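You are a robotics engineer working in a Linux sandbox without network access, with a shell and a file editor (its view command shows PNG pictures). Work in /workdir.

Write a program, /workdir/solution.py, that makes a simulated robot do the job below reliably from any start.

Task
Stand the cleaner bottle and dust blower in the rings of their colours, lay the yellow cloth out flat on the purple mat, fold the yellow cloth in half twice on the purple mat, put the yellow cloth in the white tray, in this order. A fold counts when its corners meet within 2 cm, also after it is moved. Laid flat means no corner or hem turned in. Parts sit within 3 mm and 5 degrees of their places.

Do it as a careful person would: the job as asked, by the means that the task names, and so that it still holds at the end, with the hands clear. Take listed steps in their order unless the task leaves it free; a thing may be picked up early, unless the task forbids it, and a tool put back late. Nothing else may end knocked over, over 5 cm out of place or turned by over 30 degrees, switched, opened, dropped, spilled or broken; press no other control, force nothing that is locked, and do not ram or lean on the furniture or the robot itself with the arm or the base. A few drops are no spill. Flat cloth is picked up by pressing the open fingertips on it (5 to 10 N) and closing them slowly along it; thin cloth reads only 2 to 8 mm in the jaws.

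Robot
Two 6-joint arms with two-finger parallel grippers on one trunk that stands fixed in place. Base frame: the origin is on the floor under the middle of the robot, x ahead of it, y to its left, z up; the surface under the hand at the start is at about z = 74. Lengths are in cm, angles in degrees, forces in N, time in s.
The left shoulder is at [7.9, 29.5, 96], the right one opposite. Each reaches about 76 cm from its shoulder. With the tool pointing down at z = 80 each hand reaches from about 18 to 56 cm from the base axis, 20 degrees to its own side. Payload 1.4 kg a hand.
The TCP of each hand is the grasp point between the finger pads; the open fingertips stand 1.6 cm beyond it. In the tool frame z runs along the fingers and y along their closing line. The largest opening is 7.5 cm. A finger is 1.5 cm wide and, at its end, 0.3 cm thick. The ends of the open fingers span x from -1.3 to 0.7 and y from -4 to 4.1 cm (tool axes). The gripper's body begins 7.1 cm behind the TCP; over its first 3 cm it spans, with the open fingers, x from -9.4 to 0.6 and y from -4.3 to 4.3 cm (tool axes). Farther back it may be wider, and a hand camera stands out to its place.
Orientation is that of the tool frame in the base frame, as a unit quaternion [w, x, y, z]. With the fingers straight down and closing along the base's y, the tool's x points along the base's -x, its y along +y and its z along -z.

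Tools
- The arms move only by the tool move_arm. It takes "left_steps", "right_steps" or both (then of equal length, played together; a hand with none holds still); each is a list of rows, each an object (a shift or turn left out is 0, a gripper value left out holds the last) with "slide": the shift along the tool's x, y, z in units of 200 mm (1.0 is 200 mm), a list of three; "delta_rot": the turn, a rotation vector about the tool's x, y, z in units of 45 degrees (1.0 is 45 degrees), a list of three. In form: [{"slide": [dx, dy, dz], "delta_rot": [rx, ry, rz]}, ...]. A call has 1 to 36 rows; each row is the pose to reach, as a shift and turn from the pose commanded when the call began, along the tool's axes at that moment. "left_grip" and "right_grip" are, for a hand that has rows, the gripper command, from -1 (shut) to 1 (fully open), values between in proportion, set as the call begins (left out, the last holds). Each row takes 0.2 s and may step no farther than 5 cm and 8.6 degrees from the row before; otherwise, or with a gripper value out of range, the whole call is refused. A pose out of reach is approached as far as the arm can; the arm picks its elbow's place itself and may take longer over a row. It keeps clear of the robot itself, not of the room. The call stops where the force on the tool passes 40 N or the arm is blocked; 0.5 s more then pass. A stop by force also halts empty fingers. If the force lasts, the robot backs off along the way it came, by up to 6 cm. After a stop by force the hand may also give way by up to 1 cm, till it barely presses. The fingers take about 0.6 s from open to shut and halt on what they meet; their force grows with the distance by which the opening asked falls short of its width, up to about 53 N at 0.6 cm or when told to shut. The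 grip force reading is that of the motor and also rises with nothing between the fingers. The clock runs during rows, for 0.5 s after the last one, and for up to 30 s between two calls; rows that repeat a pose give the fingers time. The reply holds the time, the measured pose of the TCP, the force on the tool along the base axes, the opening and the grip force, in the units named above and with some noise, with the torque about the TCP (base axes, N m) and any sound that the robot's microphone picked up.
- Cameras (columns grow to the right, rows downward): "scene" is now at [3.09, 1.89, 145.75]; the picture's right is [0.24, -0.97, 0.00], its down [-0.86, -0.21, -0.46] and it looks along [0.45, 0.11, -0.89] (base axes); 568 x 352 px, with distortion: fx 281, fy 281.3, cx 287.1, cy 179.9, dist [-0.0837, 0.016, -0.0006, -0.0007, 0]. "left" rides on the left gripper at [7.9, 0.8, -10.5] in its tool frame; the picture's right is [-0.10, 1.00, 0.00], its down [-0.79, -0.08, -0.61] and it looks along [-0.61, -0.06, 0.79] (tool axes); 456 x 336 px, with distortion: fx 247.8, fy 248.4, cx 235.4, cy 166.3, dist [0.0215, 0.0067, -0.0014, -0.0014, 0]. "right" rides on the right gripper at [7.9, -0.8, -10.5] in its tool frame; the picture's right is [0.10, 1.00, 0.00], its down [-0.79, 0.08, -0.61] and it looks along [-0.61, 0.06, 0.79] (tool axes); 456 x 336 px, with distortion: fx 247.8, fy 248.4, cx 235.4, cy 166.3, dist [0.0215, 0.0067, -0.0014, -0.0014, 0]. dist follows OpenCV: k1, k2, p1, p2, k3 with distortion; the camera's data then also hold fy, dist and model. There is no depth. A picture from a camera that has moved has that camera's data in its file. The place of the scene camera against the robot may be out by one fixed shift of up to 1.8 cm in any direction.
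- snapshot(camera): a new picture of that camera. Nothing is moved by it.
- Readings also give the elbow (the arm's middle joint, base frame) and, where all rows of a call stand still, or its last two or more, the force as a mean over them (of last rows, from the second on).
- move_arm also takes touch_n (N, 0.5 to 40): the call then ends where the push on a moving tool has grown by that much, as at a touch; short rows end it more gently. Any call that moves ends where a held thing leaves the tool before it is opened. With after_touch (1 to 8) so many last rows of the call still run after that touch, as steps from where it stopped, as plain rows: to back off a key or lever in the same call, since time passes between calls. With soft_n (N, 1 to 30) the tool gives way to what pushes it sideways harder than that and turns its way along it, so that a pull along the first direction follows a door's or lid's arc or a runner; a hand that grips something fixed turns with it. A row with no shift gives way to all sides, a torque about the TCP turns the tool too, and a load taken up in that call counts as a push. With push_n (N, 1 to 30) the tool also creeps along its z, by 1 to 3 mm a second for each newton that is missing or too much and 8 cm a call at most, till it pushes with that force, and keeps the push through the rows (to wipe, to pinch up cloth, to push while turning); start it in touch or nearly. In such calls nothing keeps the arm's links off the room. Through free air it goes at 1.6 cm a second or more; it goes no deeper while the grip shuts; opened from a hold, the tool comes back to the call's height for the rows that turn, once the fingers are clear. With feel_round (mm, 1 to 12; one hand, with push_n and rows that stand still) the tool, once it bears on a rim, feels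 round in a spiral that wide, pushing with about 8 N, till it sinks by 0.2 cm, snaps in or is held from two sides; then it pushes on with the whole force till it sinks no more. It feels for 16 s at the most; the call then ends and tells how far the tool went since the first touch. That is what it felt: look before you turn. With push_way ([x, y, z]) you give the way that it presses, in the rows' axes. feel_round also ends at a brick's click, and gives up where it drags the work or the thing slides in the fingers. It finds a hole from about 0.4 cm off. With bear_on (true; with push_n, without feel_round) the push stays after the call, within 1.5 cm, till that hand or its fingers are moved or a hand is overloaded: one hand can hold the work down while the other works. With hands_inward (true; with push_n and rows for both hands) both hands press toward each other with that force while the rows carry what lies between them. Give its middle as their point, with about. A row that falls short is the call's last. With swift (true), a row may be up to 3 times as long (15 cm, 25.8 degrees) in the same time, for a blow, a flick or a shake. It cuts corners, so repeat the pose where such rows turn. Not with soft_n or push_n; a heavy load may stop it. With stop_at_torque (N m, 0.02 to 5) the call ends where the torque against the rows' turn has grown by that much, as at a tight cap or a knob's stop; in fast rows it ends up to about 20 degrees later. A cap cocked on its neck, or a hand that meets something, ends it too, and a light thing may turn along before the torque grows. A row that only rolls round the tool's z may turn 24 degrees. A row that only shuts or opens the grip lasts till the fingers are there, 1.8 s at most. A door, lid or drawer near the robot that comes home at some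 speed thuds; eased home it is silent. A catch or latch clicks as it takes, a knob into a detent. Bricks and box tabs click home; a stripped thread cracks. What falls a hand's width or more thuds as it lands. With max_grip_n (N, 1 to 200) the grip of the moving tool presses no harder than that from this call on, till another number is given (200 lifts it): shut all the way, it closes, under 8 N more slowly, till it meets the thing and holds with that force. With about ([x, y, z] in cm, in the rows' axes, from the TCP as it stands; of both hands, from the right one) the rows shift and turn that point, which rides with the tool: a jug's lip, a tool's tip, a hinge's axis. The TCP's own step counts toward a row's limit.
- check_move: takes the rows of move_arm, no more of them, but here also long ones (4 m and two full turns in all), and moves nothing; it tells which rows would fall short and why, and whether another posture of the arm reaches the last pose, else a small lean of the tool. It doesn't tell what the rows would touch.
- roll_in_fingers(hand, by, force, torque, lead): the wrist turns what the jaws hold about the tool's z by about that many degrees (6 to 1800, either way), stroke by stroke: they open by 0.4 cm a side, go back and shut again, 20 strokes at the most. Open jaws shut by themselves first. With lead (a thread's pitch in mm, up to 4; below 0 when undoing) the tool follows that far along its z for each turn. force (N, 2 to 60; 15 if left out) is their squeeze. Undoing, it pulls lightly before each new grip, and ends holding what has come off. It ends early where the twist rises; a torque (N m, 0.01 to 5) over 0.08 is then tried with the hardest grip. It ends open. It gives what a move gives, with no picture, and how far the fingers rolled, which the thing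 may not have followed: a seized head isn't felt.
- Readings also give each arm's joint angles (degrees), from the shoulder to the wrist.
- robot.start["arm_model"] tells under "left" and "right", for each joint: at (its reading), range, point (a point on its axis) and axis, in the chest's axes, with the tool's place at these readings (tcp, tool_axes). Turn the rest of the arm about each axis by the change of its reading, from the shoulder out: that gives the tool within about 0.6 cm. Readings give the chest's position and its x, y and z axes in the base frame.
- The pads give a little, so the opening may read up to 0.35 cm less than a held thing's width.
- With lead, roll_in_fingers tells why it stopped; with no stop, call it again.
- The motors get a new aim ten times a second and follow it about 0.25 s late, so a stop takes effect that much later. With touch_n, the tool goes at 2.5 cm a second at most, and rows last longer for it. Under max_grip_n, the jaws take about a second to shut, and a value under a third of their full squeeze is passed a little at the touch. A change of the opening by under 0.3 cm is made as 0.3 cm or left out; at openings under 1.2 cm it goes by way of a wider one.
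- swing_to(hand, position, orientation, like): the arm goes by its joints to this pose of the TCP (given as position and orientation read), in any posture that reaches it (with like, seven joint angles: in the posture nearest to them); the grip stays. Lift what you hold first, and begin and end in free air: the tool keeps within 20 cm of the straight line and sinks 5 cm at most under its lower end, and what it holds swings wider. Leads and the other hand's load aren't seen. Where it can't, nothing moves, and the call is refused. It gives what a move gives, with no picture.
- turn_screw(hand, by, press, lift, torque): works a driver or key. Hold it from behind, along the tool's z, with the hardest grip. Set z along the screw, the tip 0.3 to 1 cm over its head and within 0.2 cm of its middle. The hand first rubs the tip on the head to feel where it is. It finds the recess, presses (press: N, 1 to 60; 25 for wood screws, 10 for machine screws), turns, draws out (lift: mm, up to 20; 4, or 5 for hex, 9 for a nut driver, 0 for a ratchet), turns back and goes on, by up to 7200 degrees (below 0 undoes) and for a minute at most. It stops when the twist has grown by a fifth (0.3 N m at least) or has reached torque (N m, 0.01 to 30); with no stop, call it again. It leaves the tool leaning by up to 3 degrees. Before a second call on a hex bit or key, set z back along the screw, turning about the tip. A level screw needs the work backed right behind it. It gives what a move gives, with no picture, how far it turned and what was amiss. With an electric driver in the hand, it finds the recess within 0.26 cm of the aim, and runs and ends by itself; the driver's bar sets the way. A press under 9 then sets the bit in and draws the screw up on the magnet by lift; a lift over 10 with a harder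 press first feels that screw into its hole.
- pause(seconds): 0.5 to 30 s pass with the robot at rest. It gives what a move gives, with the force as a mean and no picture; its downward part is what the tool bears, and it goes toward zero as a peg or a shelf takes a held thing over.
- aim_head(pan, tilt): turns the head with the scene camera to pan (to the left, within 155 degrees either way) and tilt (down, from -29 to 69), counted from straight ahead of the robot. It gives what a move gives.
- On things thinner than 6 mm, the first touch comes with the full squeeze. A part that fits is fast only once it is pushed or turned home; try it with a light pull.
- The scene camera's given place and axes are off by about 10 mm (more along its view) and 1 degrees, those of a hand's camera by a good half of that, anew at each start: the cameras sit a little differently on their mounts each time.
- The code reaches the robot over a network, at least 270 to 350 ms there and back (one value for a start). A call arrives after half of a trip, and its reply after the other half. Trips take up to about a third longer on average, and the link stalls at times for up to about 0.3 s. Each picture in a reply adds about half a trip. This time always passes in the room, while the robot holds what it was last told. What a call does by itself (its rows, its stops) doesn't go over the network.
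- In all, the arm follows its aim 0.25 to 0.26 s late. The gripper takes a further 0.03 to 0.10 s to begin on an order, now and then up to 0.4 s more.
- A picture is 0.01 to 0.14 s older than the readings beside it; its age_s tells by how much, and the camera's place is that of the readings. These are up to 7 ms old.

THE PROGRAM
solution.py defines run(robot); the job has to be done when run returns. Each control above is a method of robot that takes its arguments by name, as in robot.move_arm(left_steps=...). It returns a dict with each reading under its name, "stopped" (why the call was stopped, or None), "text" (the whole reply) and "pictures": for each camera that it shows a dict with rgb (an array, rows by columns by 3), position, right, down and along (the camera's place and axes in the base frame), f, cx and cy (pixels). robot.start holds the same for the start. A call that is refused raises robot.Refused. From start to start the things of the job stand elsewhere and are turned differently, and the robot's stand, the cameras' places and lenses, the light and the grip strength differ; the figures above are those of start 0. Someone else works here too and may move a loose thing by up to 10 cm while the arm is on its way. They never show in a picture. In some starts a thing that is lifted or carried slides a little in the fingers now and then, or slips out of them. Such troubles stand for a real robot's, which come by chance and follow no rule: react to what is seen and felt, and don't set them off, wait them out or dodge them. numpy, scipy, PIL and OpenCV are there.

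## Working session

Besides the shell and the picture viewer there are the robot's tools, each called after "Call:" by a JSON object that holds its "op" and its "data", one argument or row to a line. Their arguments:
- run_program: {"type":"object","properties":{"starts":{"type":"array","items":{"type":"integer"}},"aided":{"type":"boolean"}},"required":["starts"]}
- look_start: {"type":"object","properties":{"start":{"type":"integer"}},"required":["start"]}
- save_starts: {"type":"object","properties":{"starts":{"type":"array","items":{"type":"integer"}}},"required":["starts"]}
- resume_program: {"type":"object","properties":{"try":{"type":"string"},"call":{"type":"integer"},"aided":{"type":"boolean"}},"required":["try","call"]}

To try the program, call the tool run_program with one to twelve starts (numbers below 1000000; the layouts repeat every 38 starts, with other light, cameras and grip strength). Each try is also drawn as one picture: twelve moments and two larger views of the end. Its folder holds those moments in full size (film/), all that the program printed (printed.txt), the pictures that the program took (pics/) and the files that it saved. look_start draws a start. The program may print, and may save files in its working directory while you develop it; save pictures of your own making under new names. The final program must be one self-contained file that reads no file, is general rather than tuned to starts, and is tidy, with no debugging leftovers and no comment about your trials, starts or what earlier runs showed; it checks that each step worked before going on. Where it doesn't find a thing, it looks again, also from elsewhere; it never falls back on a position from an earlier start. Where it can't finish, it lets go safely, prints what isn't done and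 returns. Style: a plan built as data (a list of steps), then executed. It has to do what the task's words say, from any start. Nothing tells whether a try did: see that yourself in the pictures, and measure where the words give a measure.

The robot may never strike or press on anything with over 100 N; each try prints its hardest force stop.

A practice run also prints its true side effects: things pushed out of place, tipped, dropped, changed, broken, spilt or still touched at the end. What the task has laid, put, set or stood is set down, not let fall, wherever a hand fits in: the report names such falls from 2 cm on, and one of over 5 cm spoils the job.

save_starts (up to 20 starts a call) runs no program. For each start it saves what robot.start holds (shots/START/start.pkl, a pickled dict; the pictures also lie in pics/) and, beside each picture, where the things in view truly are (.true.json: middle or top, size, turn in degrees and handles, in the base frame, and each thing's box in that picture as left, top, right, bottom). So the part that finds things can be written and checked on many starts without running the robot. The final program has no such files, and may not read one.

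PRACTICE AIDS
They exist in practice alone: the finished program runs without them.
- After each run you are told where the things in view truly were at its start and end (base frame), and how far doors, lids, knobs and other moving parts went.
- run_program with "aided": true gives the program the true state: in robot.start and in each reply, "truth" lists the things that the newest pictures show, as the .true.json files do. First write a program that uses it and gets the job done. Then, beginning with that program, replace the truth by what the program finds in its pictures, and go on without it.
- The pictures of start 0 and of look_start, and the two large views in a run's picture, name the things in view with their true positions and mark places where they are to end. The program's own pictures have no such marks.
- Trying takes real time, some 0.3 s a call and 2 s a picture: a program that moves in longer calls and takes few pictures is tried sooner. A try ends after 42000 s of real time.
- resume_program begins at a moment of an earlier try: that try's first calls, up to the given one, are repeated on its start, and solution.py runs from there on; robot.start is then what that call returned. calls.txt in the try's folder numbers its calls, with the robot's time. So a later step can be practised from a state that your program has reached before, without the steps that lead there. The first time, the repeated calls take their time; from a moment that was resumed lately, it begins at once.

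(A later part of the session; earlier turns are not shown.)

View /workdir/view/a.png

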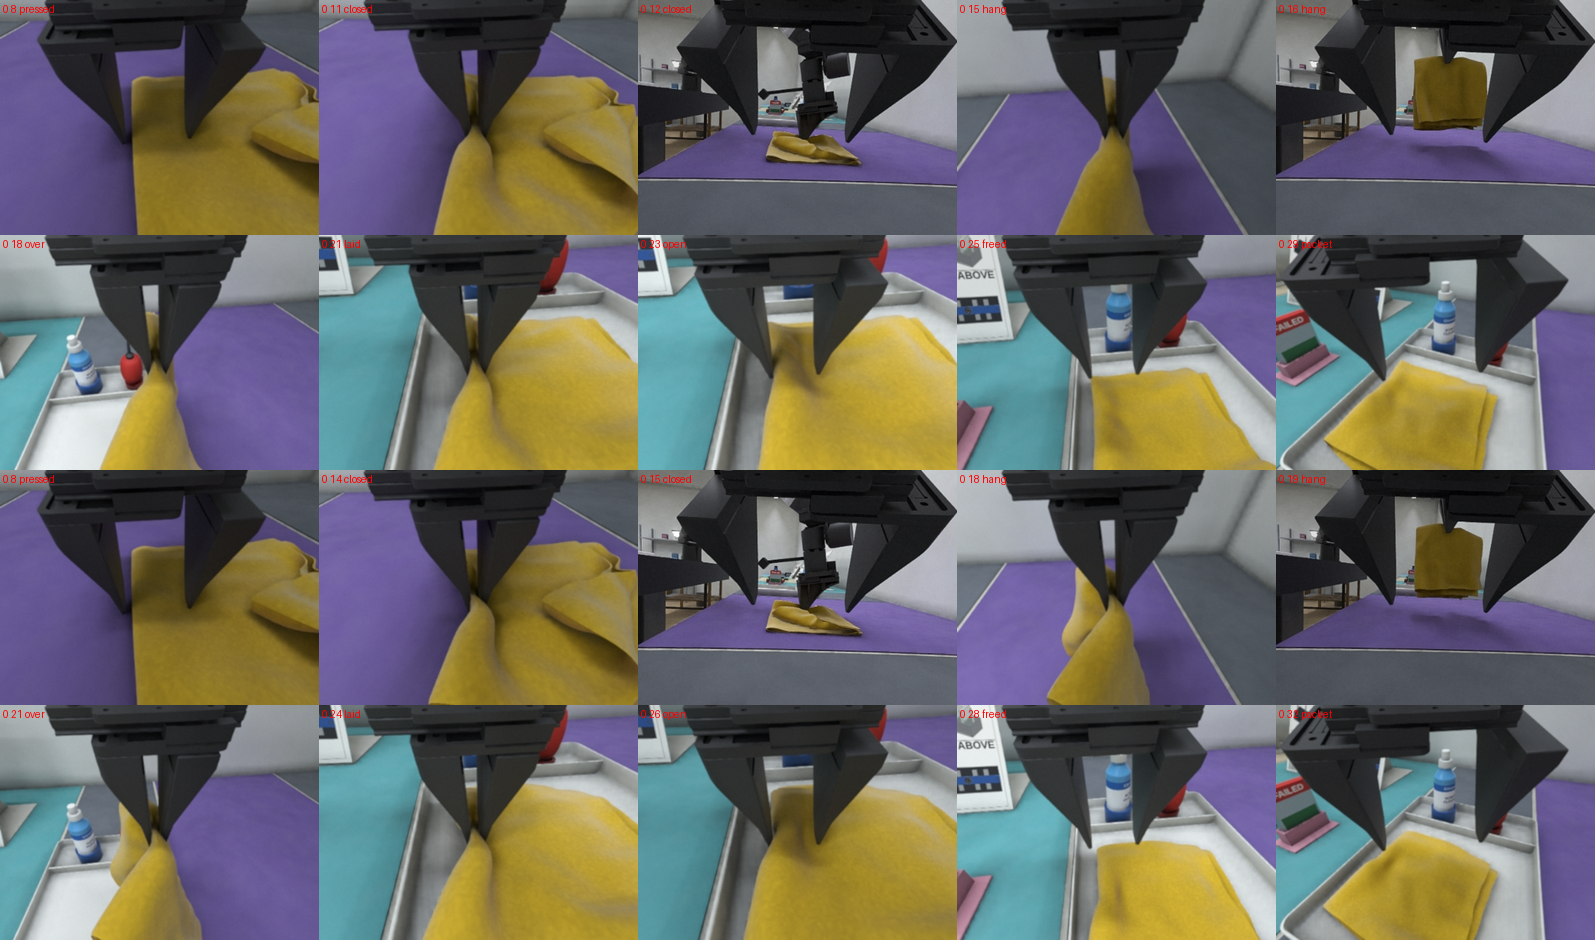

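```bash
cd /workdir && ls && wc -l src/*.py dev/*.py && cat src/10_geometry.py src/20_rig.py
```

```text
__pycache__
dev
pics
runs
shots
solution.py
src
start0
view
   228 src/10_geometry.py
   137 src/20_rig.py
   176 src/30_survey.py
   173 src/40_things.py
    82 src/50_sheet.py
   164 src/60_job.py
   301 src/70_stand.py
   234 src/80_cloth.py
    64 dev/base.py
    70 dev/calib.py
    30 dev/calib2.py
    25 dev/cam.py
    75 dev/cl.py
    38 dev/e1.py
    22 dev/e10.py
    30 dev/e11.py
    47 dev/e12.py
    46 dev/e13.py
    13 dev/e14.py
    12 dev/e15.py
    12 dev/e16.py
     8 dev/e17.py
    13 dev/e18.py
    12 dev/e19.py
    27 dev/e2.py
    11 dev/e20.py
    16 dev/e21.py
     8 dev/e22.py
    15 dev/e3.py
    35 dev/e4.py
    38 dev/e5.py
    14 dev/e6.py
    25 dev/e7.py
    26 dev/e8.py
    26 dev/e9.py
    19 dev/g.py
    91 dev/hooks.py
    27 dev/kin.py
    15 dev/lib.py
    15 dev/mont.py
     9 dev/off.py
    14 dev/p.py
    26 dev/replay.py
    21 dev/t.py
    22 dev/t2.py
    22 dev/top.py
   361 dev/x.py
    14 dev/z.py
  2909 total
import math

import cv2
import numpy as np
from scipy.spatial.transform import Rotation

HANDS = ("left", "right")
UP = np.array([0.0, 0.0, 1.0])
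FINGERS_DOWN = np.diag([-1.0, 1.0, -1.0])
TIP = 1.6             # the fingertips stand this far beyond the TCP
JAWS = 7.5            # largest opening

# Hue and its leeway, range of saturation, range of brightness.
COLOURS = {"purple": (266, 30, (0.2, 1), (0.1, 1)), "yellow": (48, 17, (0.28, 1), (0.06, 1)),
           "red": (2, 20, (0.4, 1), (0.08, 1)), "blue": (214, 21, (0.33, 1), (0.1, 1)),
           "pale": (0, 180, (0, 0.27), (0.25, 1)), "black": (0, 180, (0, 1), (0, 0.27))}


class Trouble(Exception):
    """A step cannot be finished."""


class Setback(Exception):
    """One attempt at a step has failed."""


# ---------------------------------------------------------------- geometry

def turn(vector):
    """Rotation matrix of a rotation vector in degrees."""
    return Rotation.from_rotvec(np.array(vector, float), degrees=True).as_matrix()


def turn_of(matrix):
    return Rotation.from_matrix(matrix).as_rotvec(degrees=True)


def unit(v):
    v = np.asarray(v, float)
    return v / (np.linalg.norm(v, axis=-1, keepdims=True) + 1e-12)


def length(v):
    return np.linalg.norm(v, axis=-1)


def heading(degrees):
    return np.array([math.cos(math.radians(degrees)), math.sin(math.radians(degrees))])


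def bearing(v):
    return math.degrees(math.atan2(v[1], v[0]))


def wrap(degrees, period=360.0):
    return (degrees + period / 2) % period - period / 2


def left_of(v):
    v = np.asarray(v, float)
    return np.stack([-v[..., 1], v[..., 0]], -1)


def at(xy, z):
    xy = np.asarray(xy, float)[..., :2]
    return np.concatenate([xy, np.broadcast_to(z, xy.shape[:-1])[..., None]], -1)


def facing(yaw, lean=0.0, roll=0.0):
    """Tool axes with the camera looking along yaw and the fingers leaning that way from straight down."""
    return turn([0, 0, yaw]) @ turn([0, -lean, 0]) @ FINGERS_DOWN @ turn([0, 0, roll])


def other(hand):
    return HANDS[hand == "left"]


class Linkage:
    """Closed-form kinematics of one arm, with its lengths taken from the arm model."""

    JOINTS = [0, 1, 3, 4, 5, 6]

    def __init__(self, model, chest):
        points = np.array(model["point"], float)[self.JOINTS] + chest
        axes = unit(np.array(model["axis"], float)[self.JOINTS])
        self.limits = np.array(model["range"], float)[self.JOINTS]
        self.base = points[0, :2]
        self.sign = np.sign(axes[0, 2])
        self.shoulder = np.array([length(points[1, :2] - self.base), points[1, 2]])
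        self.upper = length(points[2] - points[1])
        self.fore = length(points[3] - points[2])
        reading = np.array(model["at"], float)[self.JOINTS]
        out = at(heading(self.sign * reading[0]), 0)
        forearm = points[3] - points[2]
        self.crook = reading[1] + reading[2] - math.degrees(math.atan2(forearm @ out, forearm[2]))
        wrist = points[4] + axes[4] * ((points[3] - points[4]) @ axes[4])
        self.link = length(wrist - points[3])
        self.wrist = np.array(model["tool_axes"], float) @ (wrist - chest - model["tcp"])

    def chain(self, q):
        """Shoulder, elbow and both wrist joints, then the TCP and the tool axes."""
        yaw = self.sign * q[0]
        out = at(heading(yaw), 0)
        joints = [at(self.base, self.shoulder[1]) + out * self.shoulder[0]]
        pitch = q[1] + q[2] + q[3]
        for size, angle in ((self.upper, q[1]), (self.fore, q[1] + q[2] - self.crook), (self.link, pitch)):
            joints.append(joints[-1] + size * (out * math.sin(math.radians(angle)) + UP * math.cos(math.radians(angle))))
        first, second, third = turn([[0, 0, yaw], [0, pitch - 180, 0], [self.sign * (90 - q[4]), 0, 0]])
        axes = first @ second @ third @ FINGERS_DOWN @ turn([0, 0, self.sign * q[5]])
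        return np.array(joints), joints[-1] - axes @ self.wrist, axes

    def forward(self, q):
        return self.chain(q)[1:]

    def inverse(self, position, axes):
        """Joint angles for a tool pose; a negative elbow angle says that it is too far away."""
        wrist = position + axes @ self.wrist
        yaw = bearing(wrist[:2] - self.base)
        out = at(heading(yaw), 0)
        along = axes[:, 2]
        pitch = math.atan2(along @ out, along[2]) % (2 * math.pi)
        swing = math.degrees(math.asin(np.clip(along[:2] @ left_of(out), -1, 1)))
        r = length(wrist[:2] - self.base) - self.shoulder[0] - self.link * math.sin(pitch)
        z = wrist[2] - self.shoulder[1] - self.link * math.cos(pitch)
        cosine = (r * r + z * z - self.upper ** 2 - self.fore ** 2) / (2 * self.upper * self.fore)
        bend = math.acos(min(max(cosine, -1), 1))
        shoulder = math.degrees(math.atan2(r, z) - math.atan2(self.fore * math.sin(bend), self.upper + self.fore * math.cos(bend)))
        elbow = math.degrees(bend) + self.crook - 200 * max(cosine - 1, 0)
        back = out * math.cos(pitch) - UP * math.sin(pitch)
        roll = math.degrees(math.atan2(-(back @ axes[:, 1]), back @ axes[:, 0]))
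        return np.array([self.sign * yaw, shoulder, elbow, math.degrees(pitch) - shoulder - elbow,
                         90 - self.sign * swing, self.sign * roll])

    def slack(self, q):
        """Degrees left before a joint ends or the elbow is straight."""
        return min((q - self.limits[:, 0]).min(), (self.limits[:, 1] - q).min(), q[2] - self.crook - 12)


class View:
    """A picture with its camera: projects points of the room and casts rays through pixels."""

    def __init__(self, picture):
        self.rgb = np.asarray(picture["rgb"])
        self.given = (np.array(picture["position"], float),
                      Rotation.from_matrix(np.array([picture[k] for k in ("right", "down", "along")], float).T).as_matrix())
        self.position, self.axes = self.given
        self.focal = picture["f"]
        self.lens = np.array([[picture["f"], 0, picture["cx"]], [0, picture.get("fy", picture["f"]), picture["cy"]], [0, 0, 1.0]])
        self.distortion = np.array(picture.get("dist", np.zeros(5)), float)
        self.smooth = cv2.GaussianBlur(self.rgb.astype(np.float32), (0, 0), 0.7)
        self.hue, self.saturation, self.value = cv2.split(cv2.cvtColor(self.smooth / 255, cv2.COLOR_RGB2HSV))
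        self.colours = {}

    def project(self, points):
        local = (np.asarray(points, float) - self.position) @ self.axes
        x, y = np.moveaxis(local[..., :2] / np.maximum(local[..., 2:], 1e-3), -1, 0)
        r2 = np.minimum(x * x + y * y, 2.5)
        k1, k2, p1, p2, k3 = self.distortion
        gain = 1 + r2 * (k1 + r2 * (k2 + r2 * k3))
        u = x * gain + 2 * p1 * x * y + p2 * (r2 + 2 * x * x)
        v = y * gain + p1 * (r2 + 2 * y * y) + 2 * p2 * x * y
        return np.stack([u, v], -1) * self.lens.diagonal()[:2] + self.lens[:2, 2]

    def local_rays(self, pixels):
        pixels = np.asarray(pixels, float)
        if not pixels.size:
            return np.zeros((0, 3))
        flat = cv2.undistortPointsIter(pixels.reshape(-1, 1, 2), self.lens, self.distortion, None, None,
                                       (cv2.TERM_CRITERIA_COUNT, 12, 0))
        return unit(at(flat.reshape(pixels.shape), 1.0))

    def rays(self, pixels):
        return self.local_rays(pixels) @ self.axes.T

    def on_plane(self, pixels, z):
        rays = self.rays(pixels)
        return self.position + rays * ((z - self.position[2]) / np.minimum(rays[..., 2:], -1e-3))

    def shows(self, pixels, margin=2):
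        height, width = self.hue.shape
        return np.all((pixels >= margin) & (pixels <= np.array([width, height]) - 1 - margin), -1)

    def colour(self, name):
        """Which pixels have a named colour."""
        if name not in self.colours:
            hue, width, saturation, value = COLOURS[name]
            self.colours[name] = ((np.abs(wrap(self.hue - hue)) <= width) & (self.saturation >= saturation[0]) &
                                  (self.saturation <= saturation[1]) & (self.value >= value[0]) & (self.value <= value[1]))
        return self.colours[name]


def sample(image, pixels):
    """Values of an image between its pixels; zero outside of it."""
    spots = np.asarray(pixels, np.float32)
    rows = spots.reshape(-1, spots.shape[-2] if spots.ndim > 1 else 1, 2)
    if not rows.size:
        return np.zeros(spots.shape[:-1] + image.shape[2:])
    return cv2.remap(np.asarray(image, np.float32), rows, None, cv2.INTER_LINEAR).reshape(spots.shape[:-1] + image.shape[2:])


def outlines(mask, least=100):
    found = cv2.findContours(mask.astype(np.uint8), cv2.RETR_EXTERNAL, cv2.CHAIN_APPROX_NONE)[0]
    return sorted((c[:, 0].astype(float) for c in found if cv2.contourArea(c) >= least), key=len, reverse=True)


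def outward(outline, span=3):
    """Unit normals of a closed outline."""
    normals = unit(left_of(np.roll(outline, -span, 0) - np.roll(outline, span, 0)))
    return -normals * np.sign(cv2.contourArea(outline.astype(np.float32), True))


def steepest(image, pixels, normals, reach):
    """Where a grey image rises most along each normal, or a coloured one changes most, and by how much a pixel."""
    steps = np.arange(-reach - 0.5, reach + 0.51, 0.25)
    values = sample(image, pixels[:, None] + steps[:, None] * normals[:, None])
    rise = values[:, 4:] - values[:, :-4]
    if rise.ndim == 3:
        rise = length(rise)
    peak = rise.max(1)
    near = np.abs(np.arange(rise.shape[1]) - rise.argmax(1)[:, None]) < 8
    weight = np.clip(rise - 0.7 * peak[:, None], 0, None) * near
    return pixels + normals * (weight @ steps[2:-2] / (weight.sum(1) + 1e-9))[:, None], peak


def grid(reach, step):
    """Points of a square grid round the origin."""
    ticks = np.arange(-reach, reach + step / 2, step)
    return np.stack(np.meshgrid(ticks, ticks, indexing="ij"), -1).reshape(-1, 2)


# ---------------------------------------------------------------- the robot

# Balls (x, y, z, radius in the tool's frame) that cover a finger, from its inner face on, and the rest of the hand.
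FINGER_BALLS = np.array([(0, 0.15, 1, 0.6), (-1, 0.7, -2, 1.4), (-1, 1, -5.5, 1.5), (-4, 1, -5.5, 1.5), (-8, 1, -7, 1.5)])
HAND_BALLS = np.array([(-4.4, 0, -12, 4.6), (-4.4, 0, -17, 4.5), (8, 0, -11, 2.4)])
LIMB_RADII = (7.0, 5.5, 4.5)


def hand_balls(opening=JAWS):
    finger = FINGER_BALLS + [0, opening / 2, 0, 0]
    return np.vstack([finger, finger * [1, -1, 1, 1], HAND_BALLS])


def room_between(a, b):
    """The least distance between two sets of balls."""
    return (length(a[:, None, :3] - b[:, :3]) - a[:, 3:] - b[:, 3]).min()


class Arm:
    """One arm: its linkage, its calibration and the pose that it was last told."""

    def __init__(self, hand, start):
        self.hand = hand
        self.linkage = Linkage(start["arm_model"][hand], np.array(start["chest position"], float))
        self.offsets = np.zeros(6)
        self.take(start)
        self.told = self.read
        self.adrift = False

    def take(self, reply):
        w, x, y, z = reply[self.hand + "_orientation"]
        self.read = np.array(reply[self.hand + "_position"], float), Rotation.from_quat([x, y, z, w]).as_matrix()
        self.joints = self.linkage.inverse(*self.read)
        self.gap = reply[self.hand + "_finger_gap"]
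        self.force = np.array(reply.get(self.hand + "_mean force", reply[self.hand + "_ft_force"]), float)

    @property
    def pose(self):
        """Where the tool truly is."""
        return self.linkage.forward(self.joints + self.offsets)

    @property
    def goal(self):
        """Where the tool would truly be if it had followed its last command exactly."""
        return self.linkage.forward(self.linkage.inverse(*self.told) + self.offsets)

    def command_for(self, pose):
        q = self.linkage.inverse(*pose)
        if q[2] <= self.linkage.crook:
            return pose
        return self.linkage.forward(q - self.offsets)

    def slack(self, pose):
        return self.linkage.slack(self.linkage.inverse(*pose) - self.offsets)

    def bearing_to(self, point):
        return bearing(np.asarray(point)[:2] - self.linkage.base)

    def balls(self, pose):
        """Balls that cover the whole arm when its tool has a pose."""
        joints, hand = self.linkage.chain(self.linkage.inverse(*pose))[0], hand_balls(4.5)
        limbs = [np.c_[np.linspace(a, b, 6), np.full(6, radius)] for a, b, radius in zip(joints, joints[1:], LIMB_RADII)]
        return np.vstack(limbs + [np.c_[pose[0] + hand[:, :3] @ pose[1].T, hand[:, 3]]])


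def between(a, b, share):
    return a[0] + (b[0] - a[0]) * share, a[1] @ turn(turn_of(a[1].T @ b[1]) * share)


def shifted(pose, shift):
    return pose[0] + shift, pose[1]


def in_steps(starts, legs, step, twist=7.5):
    """Cuts the legs of a way into steps; a leg holds one pose for each hand."""
    rows = []
    for leg in legs:
        count = max(max(length(b[0] - a[0]) / step, length(turn_of(a[1].T @ b[1])) / twist) for a, b in zip(starts, leg))
        count = max(1, math.ceil(count))
        rows += [[between(a, b, (i + 1) / count) for a, b in zip(starts, leg)] for i in range(count)]
        starts = leg
    return rows


class Rig:
    """The robot, moved by true poses in the base frame."""

    def __init__(self, robot):
        self.robot = robot
        self.arms = {hand: Arm(hand, robot.start) for hand in HANDS}

    def call(self, name, **arguments):
        reply = getattr(self.robot, name)(**arguments)
        if "left_position" in reply:
            for arm in self.arms.values():
                arm.take(reply)
        return reply

    def move(self, ways, step=3.5, hold=0, opening=None, exact=False, **options):
        """Moves the hands through their way points, step cm a row; says whether they got through.

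        With exact, the command makes up for how far each hand now rests off its last command."""
        arms = [self.arms[hand] for hand in ways]
        ways = [way if isinstance(way, list) else [way] for way in ways.values()]
        if exact:
            ways = [[shifted(pose, np.clip(arm.goal[0] - arm.pose[0], -1, 1)) for pose in way] for arm, way in zip(arms, ways)]
        rows = in_steps([arm.goal for arm in arms], zip(*ways), step)
        rows = [[arm.command_for(pose) for arm, pose in zip(arms, row)] for row in rows + rows[-1:] * hold]
        rows = in_steps([arm.told for arm in arms], rows, 4.9, 8.4)
        for first in range(0, len(rows), 36):
            part = rows[first:first + 36]
            arguments = dict(options)
            for arm, poses in zip(arms, zip(*part)):
                position, axes = arm.told
                arguments[arm.hand + "_steps"] = [{"slide": ((p - position) @ axes / 20).round(6).tolist(),
                                                   "delta_rot": (turn_of(axes.T @ a) / 45).round(6).tolist()} for p, a in poses]
                if opening is not None:
                    arguments[arm.hand + "_grip"] = 2 * opening / JAWS - 1
            reply = self.call("move_arm", **arguments)
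            yielding = "push_n" in options or "soft_n" in options
            short = bool(reply["stopped"])
            for arm, pose in zip(arms, part[-1]):
                short |= not yielding and (length(arm.read[0] - pose[0]) > 2.5 or length(turn_of(arm.read[1].T @ pose[1])) > 8)
            for arm, pose in zip(arms, part[-1]):
                arm.told = arm.read if short or yielding or arm.adrift else pose
                arm.adrift = short or yielding
            if short:
                return False
        return True

    def grip(self, hands, opening, **options):
        """Opens or shuts fingers with the hands at rest."""
        for hand in hands:
            options.update({hand + "_steps": [{}], hand + "_grip": 2 * opening / JAWS - 1})
        self.call("move_arm", **options)
```

```bash
cd /workdir && cat src/50_sheet.py src/60_job.py
```

```text
# ---------------------------------------------------------------- the cloth in a picture

SIDE = 35.4
DIAGONAL = SIDE * math.sqrt(2)


def own_fingers(view):
    """Mask of what a hand's own fingers and body hide from its camera."""
    mask = np.zeros(view.hue.shape, np.uint8)
    if view.name in HANDS:
        finger = np.array([(x, view.gap / 2 + y, z) for z, xs, ys in ((TIP, (-0.8, 0.7), (0, 0.4)), (-7, (-9.4, 0.7), (0, 2.4)))
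                           for x in xs for y in ys])
        body = np.array([(x, y, z) for x in (-9.4, 0.7) for y in (-6.2, 6.2) for z in (-6.8, -9)])
        for part in (finger, finger * [1, -1, 1], body):
            pixels = view.project(view.hand_pose[0] + part @ view.hand_pose[1].T)
            cv2.fillConvexPoly(mask, cv2.convexHull(np.clip(pixels, -2000, 2000).astype(np.int32)), 1)
    return cv2.dilate(mask, np.ones((13, 13)))


class Sheet:
    """The outline of the cloth on the table, anticlockwise, as one picture shows it."""

    SPACING = 0.25

    def __init__(self, view, survey, height=0.2):
        pixels = np.argwhere(view.colour("yellow"))[:, ::-1]
        x, y = survey.to_mat(view.on_plane(pixels, survey.table)).T
        mask = np.zeros(view.hue.shape, np.uint8)
        mask[pixels[:, 1], pixels[:, 0]] = (np.abs(x) < MAT[0] / 2 + 0.5) & (np.abs(y) < 53)
        patches = outlines(cv2.morphologyEx(mask, cv2.MORPH_OPEN, np.ones((3, 3))), 150)
        if not patches:
            raise Setback("the yellow cloth is not in sight")
        pixels = max(patches, key=lambda outline: cv2.contourArea(outline.astype(np.float32)))
        pixels = steepest(view.smooth @ np.float32([0.5, 0.5, -1]), pixels, -outward(pixels, 2), 2)[0]
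        sure = view.shows(pixels, 4) & (sample(own_fingers(view), pixels) == 0)
        rows = np.c_[view.on_plane(pixels, survey.table + height)[:, :2].clip(-150, 150), sure]
        if cv2.contourArea(rows[:, :2].astype(np.float32), True) < 0:
            rows = rows[::-1]
        along = np.cumsum(length(rows[:, :2] - np.roll(rows[:, :2], 1, 0)))
        rows = np.array([np.interp(np.arange(0, along[-1], self.SPACING), along, column, period=along[-1]) for column in rows.T]).T
        self.points, self.sure = rows[:, :2], rows[:, 2] > 0.99
        self.share = cv2.contourArea(self.points.astype(np.float32)) / SIDE ** 2

    def extreme(self, way, near=None, within=5.0):
        """Index of the point that lies farthest along a way, of all or of those near a place."""
        reach = self.points @ way
        if near is None:
            return reach.argmax()
        close = (length(self.points - near) < within) & self.sure
        index = np.where(close, reach, -np.inf).argmax()
        if not close[np.arange(index - 2, index + 3) % len(close)].all():
            raise Setback("the yellow cloth is not where it was seen")
        return index

    def hems(self, index, span=4.0):
        """The directions in which the outline leaves one or more of its points."""
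        steps = round(span / self.SPACING)
        return [unit(self.points[(index + way * steps) % len(self.points)] - self.points[index]) for way in (1, -1)]

    def corner(self, index):
        """A point of the outline, the way into the cloth from it and its inner angle."""
        ahead, back = self.hems(index)
        angle = (bearing(back) - bearing(ahead)) % 360
        return self.points[index], heading(bearing(ahead) + angle / 2), angle

    def tips(self):
        """Indices of the points that stand out, the sharpest first."""
        found = {self.extreme(heading(way)) for way in range(0, 360, 15)}
        return sorted(found, key=lambda index: abs(self.corner(index)[2] - 80))

    def four(self, yaw):
        """Indices of the four corners, anticlockwise from the near right one as seen along a yaw."""
        box = cv2.boxPoints(cv2.minAreaRect(self.points.astype(np.float32)))
        yaw += wrap(bearing(box[1] - box[0]) - yaw, 90)
        return [self.extreme(heading(yaw + way)) for way in (-135, -45, 45, 135)]

    def side(self, first, last):
        """The outline from one point on to another, and how far inside of their chord it runs."""
        points = self.points[np.arange(first, first + (last - first) % len(self.points) + 1) % len(self.points)]
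        return points, (points - points[0]) @ left_of(unit(points[-1] - points[0]))


# ---------------------------------------------------------------- the job

# Poses for the survey: distance from the arm's base, bearing from the mat's middle, height, turn, lean.
LOOKS = [(30, 0, 27, 0, 15), (33, -16, 22, 60, 10), (40, 0, 29, 35, 35), (41, 8, 21, 75, 5), (50, 0, 22, 0, 30),
         (41, -8, 21, -75, 5), (40, 0, 29, -35, 35), (33, 16, 22, -60, 10), (26, 0, 21, 0, -8)]

PLATE = np.array([17.5, 42.0, 88.0])            # how far the robot's own plate reaches ahead, aside and up


def box_distance(beyond):
    """Distance from a box, given how far points lie beyond its faces."""
    return length(np.maximum(beyond, 0)) + np.minimum(beyond.max(-1), 0)


class Worker:
    """Moves and looks that every step of the job needs."""

    def __init__(self, robot):
        self.rig = Rig(robot)
        self.arms = self.rig.arms
        self.survey = Survey(self.rig)
        self.poses = {}         # where the bottle and the blower were last seen
        self.tray = None        # its middle and turn

    @property
    def table(self):
        return self.survey.table

    def parked(self, hand):
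        way = self.survey.mat_yaw + (26 if hand == "left" else -12)
        return at(self.arms[hand].linkage.base + 17 * heading(way), self.table + 26), facing(way)

    def park(self, *hands):
        ways = {hand: self.route(hand, self.parked(hand)) for hand in hands or HANDS
                if length(self.arms[hand].pose[0] - self.parked(hand)[0]) > 2}
        if ways:
            self.rig.move(ways, opening=JAWS)

    def in_tray(self, spot, height=TRAY_FLOOR):
        return at(self.tray[0] + turn([0, 0, self.tray[1]])[:2, :2] @ spot, self.table + height)

    def free_space(self, points, ignore):
        """Distance of each point from all on and round the table that a hand must not hit."""
        height = points[:, 2] - self.table
        x, y = self.survey.to_mat(points).T
        gaps = [MAT[0] / 2 - x, y + 52,
                box_distance(np.c_[points[:, 0], np.abs(points[:, 1]), points[:, 2]] - PLATE)]
        gaps += [box_distance(np.c_[length(points[:, :2] - arm.linkage.base) - 7, points[:, 2] - 104]) for arm in self.arms.values()]
        if self.tray:
            x, y = ((points[:, :2] - self.tray[0]) @ turn([0, 0, self.tray[1]])[:2, :2]).T
            rim = box_distance(np.abs(np.c_[x, y]) - TRAY / 2)
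            walls = np.minimum(np.abs(rim), np.maximum(np.abs(x - 8.6), rim))
            gaps.append(box_distance(np.c_[walls - 0.3, height - TRAY_RIM - 0.8]))
        for thing, (base, frame) in self.poses.items():
            if thing is not ignore:
                local = (points - base) @ frame
                gaps.append(box_distance(np.c_[length(local[:, :2]) - thing.radius, local[:, 2] - thing.height, -local[:, 2]]))
        return np.min(gaps, 0)

    def margin(self, hand, poses, ignore=None, load=None):
        """The least room, in cm, that the hand and the joints have at these poses; a load is a thing and its hold."""
        balls = [hand_balls()]
        if load:
            ignore, (base, frame) = load
            balls.append([(*(base + frame[:, 2] * level), ignore.radius) for level in np.arange(1.5, ignore.height - 1, 2.5)])
        balls = np.vstack(balls)
        points = np.vstack([position + balls[:, :3] @ axes.T for position, axes in poses])
        may_touch = np.tile(balls[:, 2] > -3, len(poses))
        gaps = np.minimum(self.free_space(points, ignore), points[:, 2] - self.table + 2.5 * may_touch)
        return min((gaps - np.tile(balls[:, 3], len(poses))).min(), min(self.arms[hand].slack(pose) for pose in poses) / 4)

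    def route(self, hand, goal, load=None):
        """Way points to a pose: straight if that is clear, else over or round what stands in the way."""
        arm = self.arms[hand]
        start = arm.goal
        joints = [arm.linkage.inverse(*pose) for pose in (start, goal)]
        side = at(unit(left_of(goal[0][:2] - start[0][:2])), 0)
        enough = min(2.5, self.margin(hand, [start, goal], load=load) - 0.1)
        tried = []
        for rise, aside in [(None, 0), (0, 0), (4, 0), (0, 7), (0, -7), (8, 0), (0, 13), (0, -13), (12, 0), (6, 10), (6, -10)]:
            way = []
            for share in (0.12, 0.5, 0.88):
                position = between(start, goal, share)[0] + side * aside * math.sin(math.pi * share) ** 0.5
                if rise is not None:
                    position[2] = max(start[0][2], goal[0][2]) + rise
                way.append((position, arm.linkage.forward(joints[0] + (joints[1] - joints[0]) * share)[1]))
            way.append(goal)
            tried.append((self.margin(hand, [row[0] for row in in_steps([start], zip(way), 3, 20)], load=load), way))
            if tried[-1][0] >= enough:
                return way
        return max(tried, key=lambda entry: entry[0])[1]

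    def travel(self, hand, goal, load=None, **options):
        return self.rig.move({hand: self.route(hand, goal, load)}, **options)

    def tips(self, hand):
        """Where the fingertips of a hand were last sent, with the tool's axes."""
        position, axes = self.arms[hand].goal
        return position + TIP * axes[:, 2], axes

    def reaching(self, hand, tips):
        """The tool's pose for given fingertips, with the fingers pitched outward as far as the arm's reach demands."""
        arm = self.arms[hand]
        hinge = at(heading(arm.bearing_to(tips[0]) - 90), 0)
        tried = []
        for pitch in range(95):
            axes = turn(hinge * pitch) @ tips[1]
            pose = tips[0] - TIP * axes[:, 2], axes
            tried.append((arm.slack(pose), pose))
            if tried[-1][0] > 7:
                break
        return max(tried, key=lambda entry: entry[0])[1]

    def sweep(self, ways, step=2.2, **options):
        """Moves the fingertips of the hands through their way points at an even pace."""
        rows = in_steps([self.tips(hand) for hand in ways], zip(*ways.values()), step, 6)
        ways = {hand: [self.reaching(hand, tips) for tips in way] for hand, way in zip(ways, zip(*rows))}
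        return self.rig.move(ways, step=4.5, **options)

    def find_mat(self):
        view = self.survey.view("scene", self.rig.robot.start["pictures"]["scene"])
        for pan in (None, 0, -40, 40):
            if pan is not None:
                self.rig.call("aim_head", pan=pan, tilt=58)
                view = self.survey.look("scene")
            if self.survey.find_mat(view):
                return
        raise Trouble("the purple mat is not in sight")

    def calibrate(self):
        survey = self.survey
        self.find_mat()
        self.park()
        self.rig.call("aim_head", pan=bearing(survey.from_mat([0, 3])), tilt=60)
        view = survey.look("scene")
        survey.find_mat(view)
        survey.add(view)
        for hand, arm in self.arms.items():
            views = []
            for reach, swing, height, twist, lean in LOOKS:
                way = arm.bearing_to(survey.mat_middle) + swing
                pose = at(arm.linkage.base + reach * heading(way), self.table + height), facing(way + twist, lean)
                if arm.slack(pose) > 2:
                    self.rig.move({hand: pose}, hold=1)
                    views.append(survey.look(hand))
                    survey.add(views[-1])
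            survey.add_fingers(views)
            self.park(hand)
        if survey.solve() > 1.5:
            raise Trouble("the cameras do not agree on the mat's place")

    def overview(self):
        """A picture of the bench with both arms out of the way."""
        self.park()
        return self.survey.look("scene")

    def locate_tray(self, view):
        near = self.tray or (self.survey.from_mat([-14, 36]), self.survey.mat_yaw)
        score, middle, yaw = find_tray(view, self.table, *near)
        if score > 0.09:
            self.tray = middle, yaw
        return score > 0.09
```

```bash
cd /workdir && cat src/80_cloth.py
```

```text
SIGN = {"left": 1, "right": -1}
CORNER_DEPTH = 2.8          # how far from its tip a corner is pinched


class Draper:
    """Pinches up the cloth, trails it over the mat and lets go of it."""

    def __init__(self, worker):
        self.worker = worker
        self.rig, self.survey, self.arms = worker.rig, worker.survey, worker.arms
        self.held = {}          # for each hand that holds cloth, how far its fingers were apart

    def lay_out_bench(self):
        """Chooses the line along which the cloth is laid: before the robot, on the mat and clear of the tray."""
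        x, y = self.survey.to_mat(np.mean([arm.linkage.base for arm in self.arms.values()], 0))
        tray = self.survey.to_mat(self.worker.tray[0])[1] - TRAY[1] / 2
        middle = min(np.clip(y, -4.5, 2), tray - SIDE / 2 - 2)
        self.origin = np.array([x - 6, middle])
        self.near, self.wall, self.tray_side = -MAT[0] / 2 - self.origin[0], -52 - middle, tray - middle

    def spot(self, ahead, aside):
        return self.survey.from_mat(self.origin + [ahead, aside])

    def on_bench(self, point):
        return self.survey.to_mat(point) - self.origin

    def tips(self, hand, ahead, aside, height, yaw, lean=10.0, tilt=0.0):
        """Fingertips over a spot of the bench; the yaw counts from its forward way and is kept within the wrist's range."""
        spot = self.spot(ahead, aside)
        way = self.arms[hand].bearing_to(spot)
        yaw = way + np.clip(wrap(self.survey.mat_yaw + yaw - way), -100, 100)
        return at(spot, self.worker.table + height), turn([0, 0, yaw]) @ turn([tilt, 0, 0]) @ facing(0, lean)

    def touching(self, point, axes, height):
        return at(point, self.worker.table + height) - TIP * axes[:, 2], axes

    def sheet(self, camera="scene"):
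        return Sheet(self.survey.look(camera), self.survey)

    def posture(self, hand, point, way):
        """Merit and axes of the best way to pinch at a point with the pinched ridge running along a way."""
        options = []
        for twist in (0, 180, 15, -15, 165, -165, 30, -30, 150, -150):
            for lean in (8, 0, 16, 24, 31, 38, 44):
                axes = facing(bearing(way) + twist, lean)
                margin = self.worker.margin(hand, [self.touching(point, axes, height) for height in (0, 7)])
                options.append((min(margin, 1.5) - 0.03 * abs(wrap(twist, 180)) - 0.01 * abs(lean - 8) - 0.001 * abs(twist), axes))
        return max(options, key=lambda option: option[0])

    def hover(self, hand, point, way, opening=4.0, height=7.0):
        """Brings the opened fingers over a point; gives the tool's axes."""
        merit, axes = self.posture(hand, point, way)
        if merit < -1 or not self.worker.travel(hand, self.touching(point, axes, height), opening=opening, hold=1, max_grip_n=200):
            raise Setback(f"the {hand} hand does not get at the cloth")
        return axes

    def height(self, hand):
        position, axes = self.arms[hand].pose
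        return position[2] + TIP * axes[2, 2] - self.worker.table

    def pressing(self, hand, force=6):
        return {"push_n": force, "push_way": (self.arms[hand].told[1].T @ -UP).tolist()}

    def press(self, hand, point, axes, force=6):
        """Sets the fingertips down on a point until they bear on it."""
        arm = self.arms[hand]
        self.rig.move({hand: self.touching(point, axes, 2.2)}, step=2, exact=True)
        self.rig.move({hand: self.touching(point, axes, 0.5)}, step=0.8, exact=True)
        for _ in range(4):
            before = self.height(hand)
            self.rig.move({hand: arm.goal}, hold=3, **self.pressing(hand, force))
            if before - self.height(hand) < 0.35:
                return

    def pinch(self, hand, point, axes, shut=0.0):
        """Presses the open fingertips on the cloth and closes them along it."""
        arm = self.arms[hand]
        opening = arm.gap
        self.press(hand, point, axes)
        self.rig.move({hand: arm.goal}, hold=7, opening=shut, **self.pressing(hand))
        self.held[hand] = opening
        self.carry({hand: [(at(self.worker.tips(hand)[0], self.worker.table + 1.5), axes)]}, step=1)

    def pinch_corner(self, hand, sheet, index):
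        """Pinches a corner of the outline after a look at it from close by."""
        tip, inward, _ = sheet.corner(index)
        axes = self.hover(hand, tip + CORNER_DEPTH * inward, inward)
        sheet = self.sheet(hand)
        tip, inward, _ = sheet.corner(sheet.extreme(-inward, tip))
        self.pinch(hand, tip + CORNER_DEPTH * inward, axes)

    def carry(self, ways, **options):
        if not self.worker.sweep(ways, **options) or any(self.arms[hand].gap < 0.08 for hand in self.held):
            raise Setback("the cloth did not come along")

    def release(self, *hands):
        """Sets the fingertips on the table and opens them there, which spreads the pinched ridge."""
        self.worker.sweep({hand: [(at(self.worker.tips(hand)[0], self.worker.table - 0.4), self.worker.tips(hand)[1])]
                           for hand in hands}, step=0.5, hold=1, exact=True)
        self.rig.grip(hands, max(self.held.pop(hand) for hand in hands))
        self.worker.sweep({hand: [shifted(self.worker.tips(hand), height * UP) for height in (1.5, 9)] for hand in hands})

    def put_down(self):
        """Lays down whatever the hands still hold, and gets them clear of it."""
        holding = [hand for hand in self.held if self.arms[hand].gap >= 0.08]
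        ways = {}
        for hand in holding:
            ahead, aside = np.clip(self.on_bench(self.worker.tips(hand)[0]), (32, self.wall + 12), (55, self.tray_side - 6))
            ways[hand] = [self.tips(hand, ahead, aside, 2, -30 * SIGN[hand])]
        if ways:
            self.worker.sweep(ways)
        self.held.clear()
        self.rig.grip(HANDS, 4)
        self.worker.sweep({hand: [(at(self.worker.tips(hand)[0], max(self.worker.tips(hand)[0][2], self.worker.table + 12)),
                                   self.worker.tips(hand)[1])] for hand in HANDS})

    def apart(self):
        return length(self.worker.tips("left")[0] - self.worker.tips("right")[0])

    def carry_pair(self, stations, yaws, **options):
        """Carries the cloth between both hands; a station gives ahead, aside, height and the hands' distance."""
        self.carry({hand: [self.tips(hand, ahead, aside + sign * span / 2, height, -sign * yaw)
                           for (ahead, aside, height, span), yaw in zip(stations, yaws)]
                    for hand, sign in SIGN.items()}, **options)


class Spreader(Draper):
    """Lays the cloth out flat."""

    def trail(self):
        """Lets the cloth hang from the right hand and trails it over the bench; its farthest corner ends last."""
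        start = np.array([38.0, min(self.tray_side - 11, 17)])
        way = heading(-math.degrees(math.asin(min((start[1] - self.wall - 11) / 54, 1))))
        start[0] -= 14 * way[0]
        here = self.on_bench(self.worker.tips("right")[0])
        lifted = (here + start) / 2
        self.carry({"right": [self.tips("right", *lifted, 36, 30), self.tips("right", *start, 52, 60)]}, step=2.8, hold=4)
        self.carry({"right": [self.tips("right", *(start + far * way), height, yaw)
                              for far, height, yaw in ((1, 47, 60), (38, 8, 50), (54, 3, 45))]})

    def hold_corner(self, sheet):
        """Gets a true corner into the right hand: then the trailed cloth is as long as its diagonal."""
        choices = [index for index in sheet.tips() if self.posture("right", *sheet.corner(index)[:2])[0] > 0.6]
        if not choices:
            raise Setback("the right hand does not get at the cloth")
        index = choices[self.attempts % len(choices)]
        for _ in range(4):
            self.pinch_corner("right", sheet, index)
            self.trail()
            sheet, held = self.sheet(), self.worker.tips("right")[0][:2]
            index = length(sheet.points - held).argmax()
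            if length(sheet.points[index] - held) > DIAGONAL - CORNER_DEPTH - 4:
                return sheet, index
            self.release("right")
        raise Setback("no corner of the cloth came free")

    def lay_forward(self, span, aside, end):
        near = max(self.near + 2, 25)
        here = np.mean([self.on_bench(self.worker.tips(hand)[0]) for hand in HANDS], 0)
        self.carry_pair([(*(here + [near + 6, aside]) / 2, 18, min(span, self.apart()) - 1), (near + 3, aside, 39, span - 0.5),
                         (near, aside, 37, span)], (45, 45, 45), hold=4)
        self.carry_pair([(near, aside, 34, span), (near + 27, aside, 7, span), (end - 1, aside, 2, span), (end, aside, 1.5, span - 0.6)],
                        (45, 30, 10, 10))

    def lay_backward(self, span):
        self.carry_pair([(45, 0, 20, span - 1), (60, 0, 37, span - 0.3), (68, 0, 37, span)], (55, 80, 80), hold=4)
        self.carry_pair([(67, 0, 33, span), (40, 0, 6, span), (31, 0, 2, span), (30, 0, 1.5, span - 0.6)], (80, 50, 45, 45))

    def open_out(self, sheet):
        """Gets two neighbouring corners into the hands and lays the cloth down by them."""
        sheet, index = self.hold_corner(sheet)
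        held = self.worker.tips("right")[0][:2]
        across = left_of(unit(sheet.points[index] - held))
        options = []
        for way in (across, -across):
            shoulder = sheet.points[sheet.extreme(way)]
            along = unit(held - shoulder)
            point = shoulder - 2.4 * way + 1.5 * along
            options.append((min((shoulder - held) @ way, 10) + 3 * self.posture("left", point, along)[0], point, along))
        _, point, along = max(options, key=lambda option: option[0])
        self.pinch("left", point, self.hover("left", point, along))
        span = self.apart()
        self.lay_forward(span, self.tray_side - 12 - span / 2, 63)
        self.release("left")
        self.worker.park("left")
        sheet = self.sheet()
        self.pinch_corner("left", sheet, sheet.extreme(heading(self.survey.mat_yaw - 155)))
        self.lay_forward(SIDE - 1.41 * CORNER_DEPTH, 0, 66)
        self.release(*HANDS)

    def lay_again(self, sheet, forward):
        """Takes both far or both near corners and lays the cloth down by them."""
        corners = sheet.four(self.survey.mat_yaw)
        for hand, index in zip(HANDS, (corners[2], corners[1]) if forward else (corners[3], corners[0])):
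            self.pinch_corner(hand, sheet, index)
        span = SIDE - 1.41 * CORNER_DEPTH + 0.7
        if forward:
            self.lay_forward(span, 0, 66)
        else:
            self.lay_backward(span)
        self.release(*HANDS)

    def is_flat(self, sheet):
        corners = sheet.four(self.survey.mat_yaw)
        points = sheet.points[corners]
        bulge = max(np.abs(sheet.side(first, last)[1]).max() for first, last in zip(corners, np.roll(corners, -1)))
        return (sheet.share > 0.955 and bulge < 1.3 and length(points - np.roll(points, 1, 0)).min() > SIDE - 2 and
                length(points - np.roll(points, 2, 0)).min() > DIAGONAL - 2.2)

    def spread(self):
        forward = None
        for self.attempts in range(8):
            try:
                view = self.worker.overview()
                self.worker.locate_tray(view)
                self.lay_out_bench()
                sheet = Sheet(view, self.survey)
                if self.is_flat(sheet):
                    return
                if forward is None or sheet.share < 0.68:
                    self.open_out(sheet)
                    forward = False
                else:
                    self.lay_again(sheet, forward)
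                    forward = not forward
            except Setback as setback:
                self.setback(setback)
                forward = None
        raise Trouble("the yellow cloth does not lie flat")

    def setback(self, setback):
        self.put_down()
```

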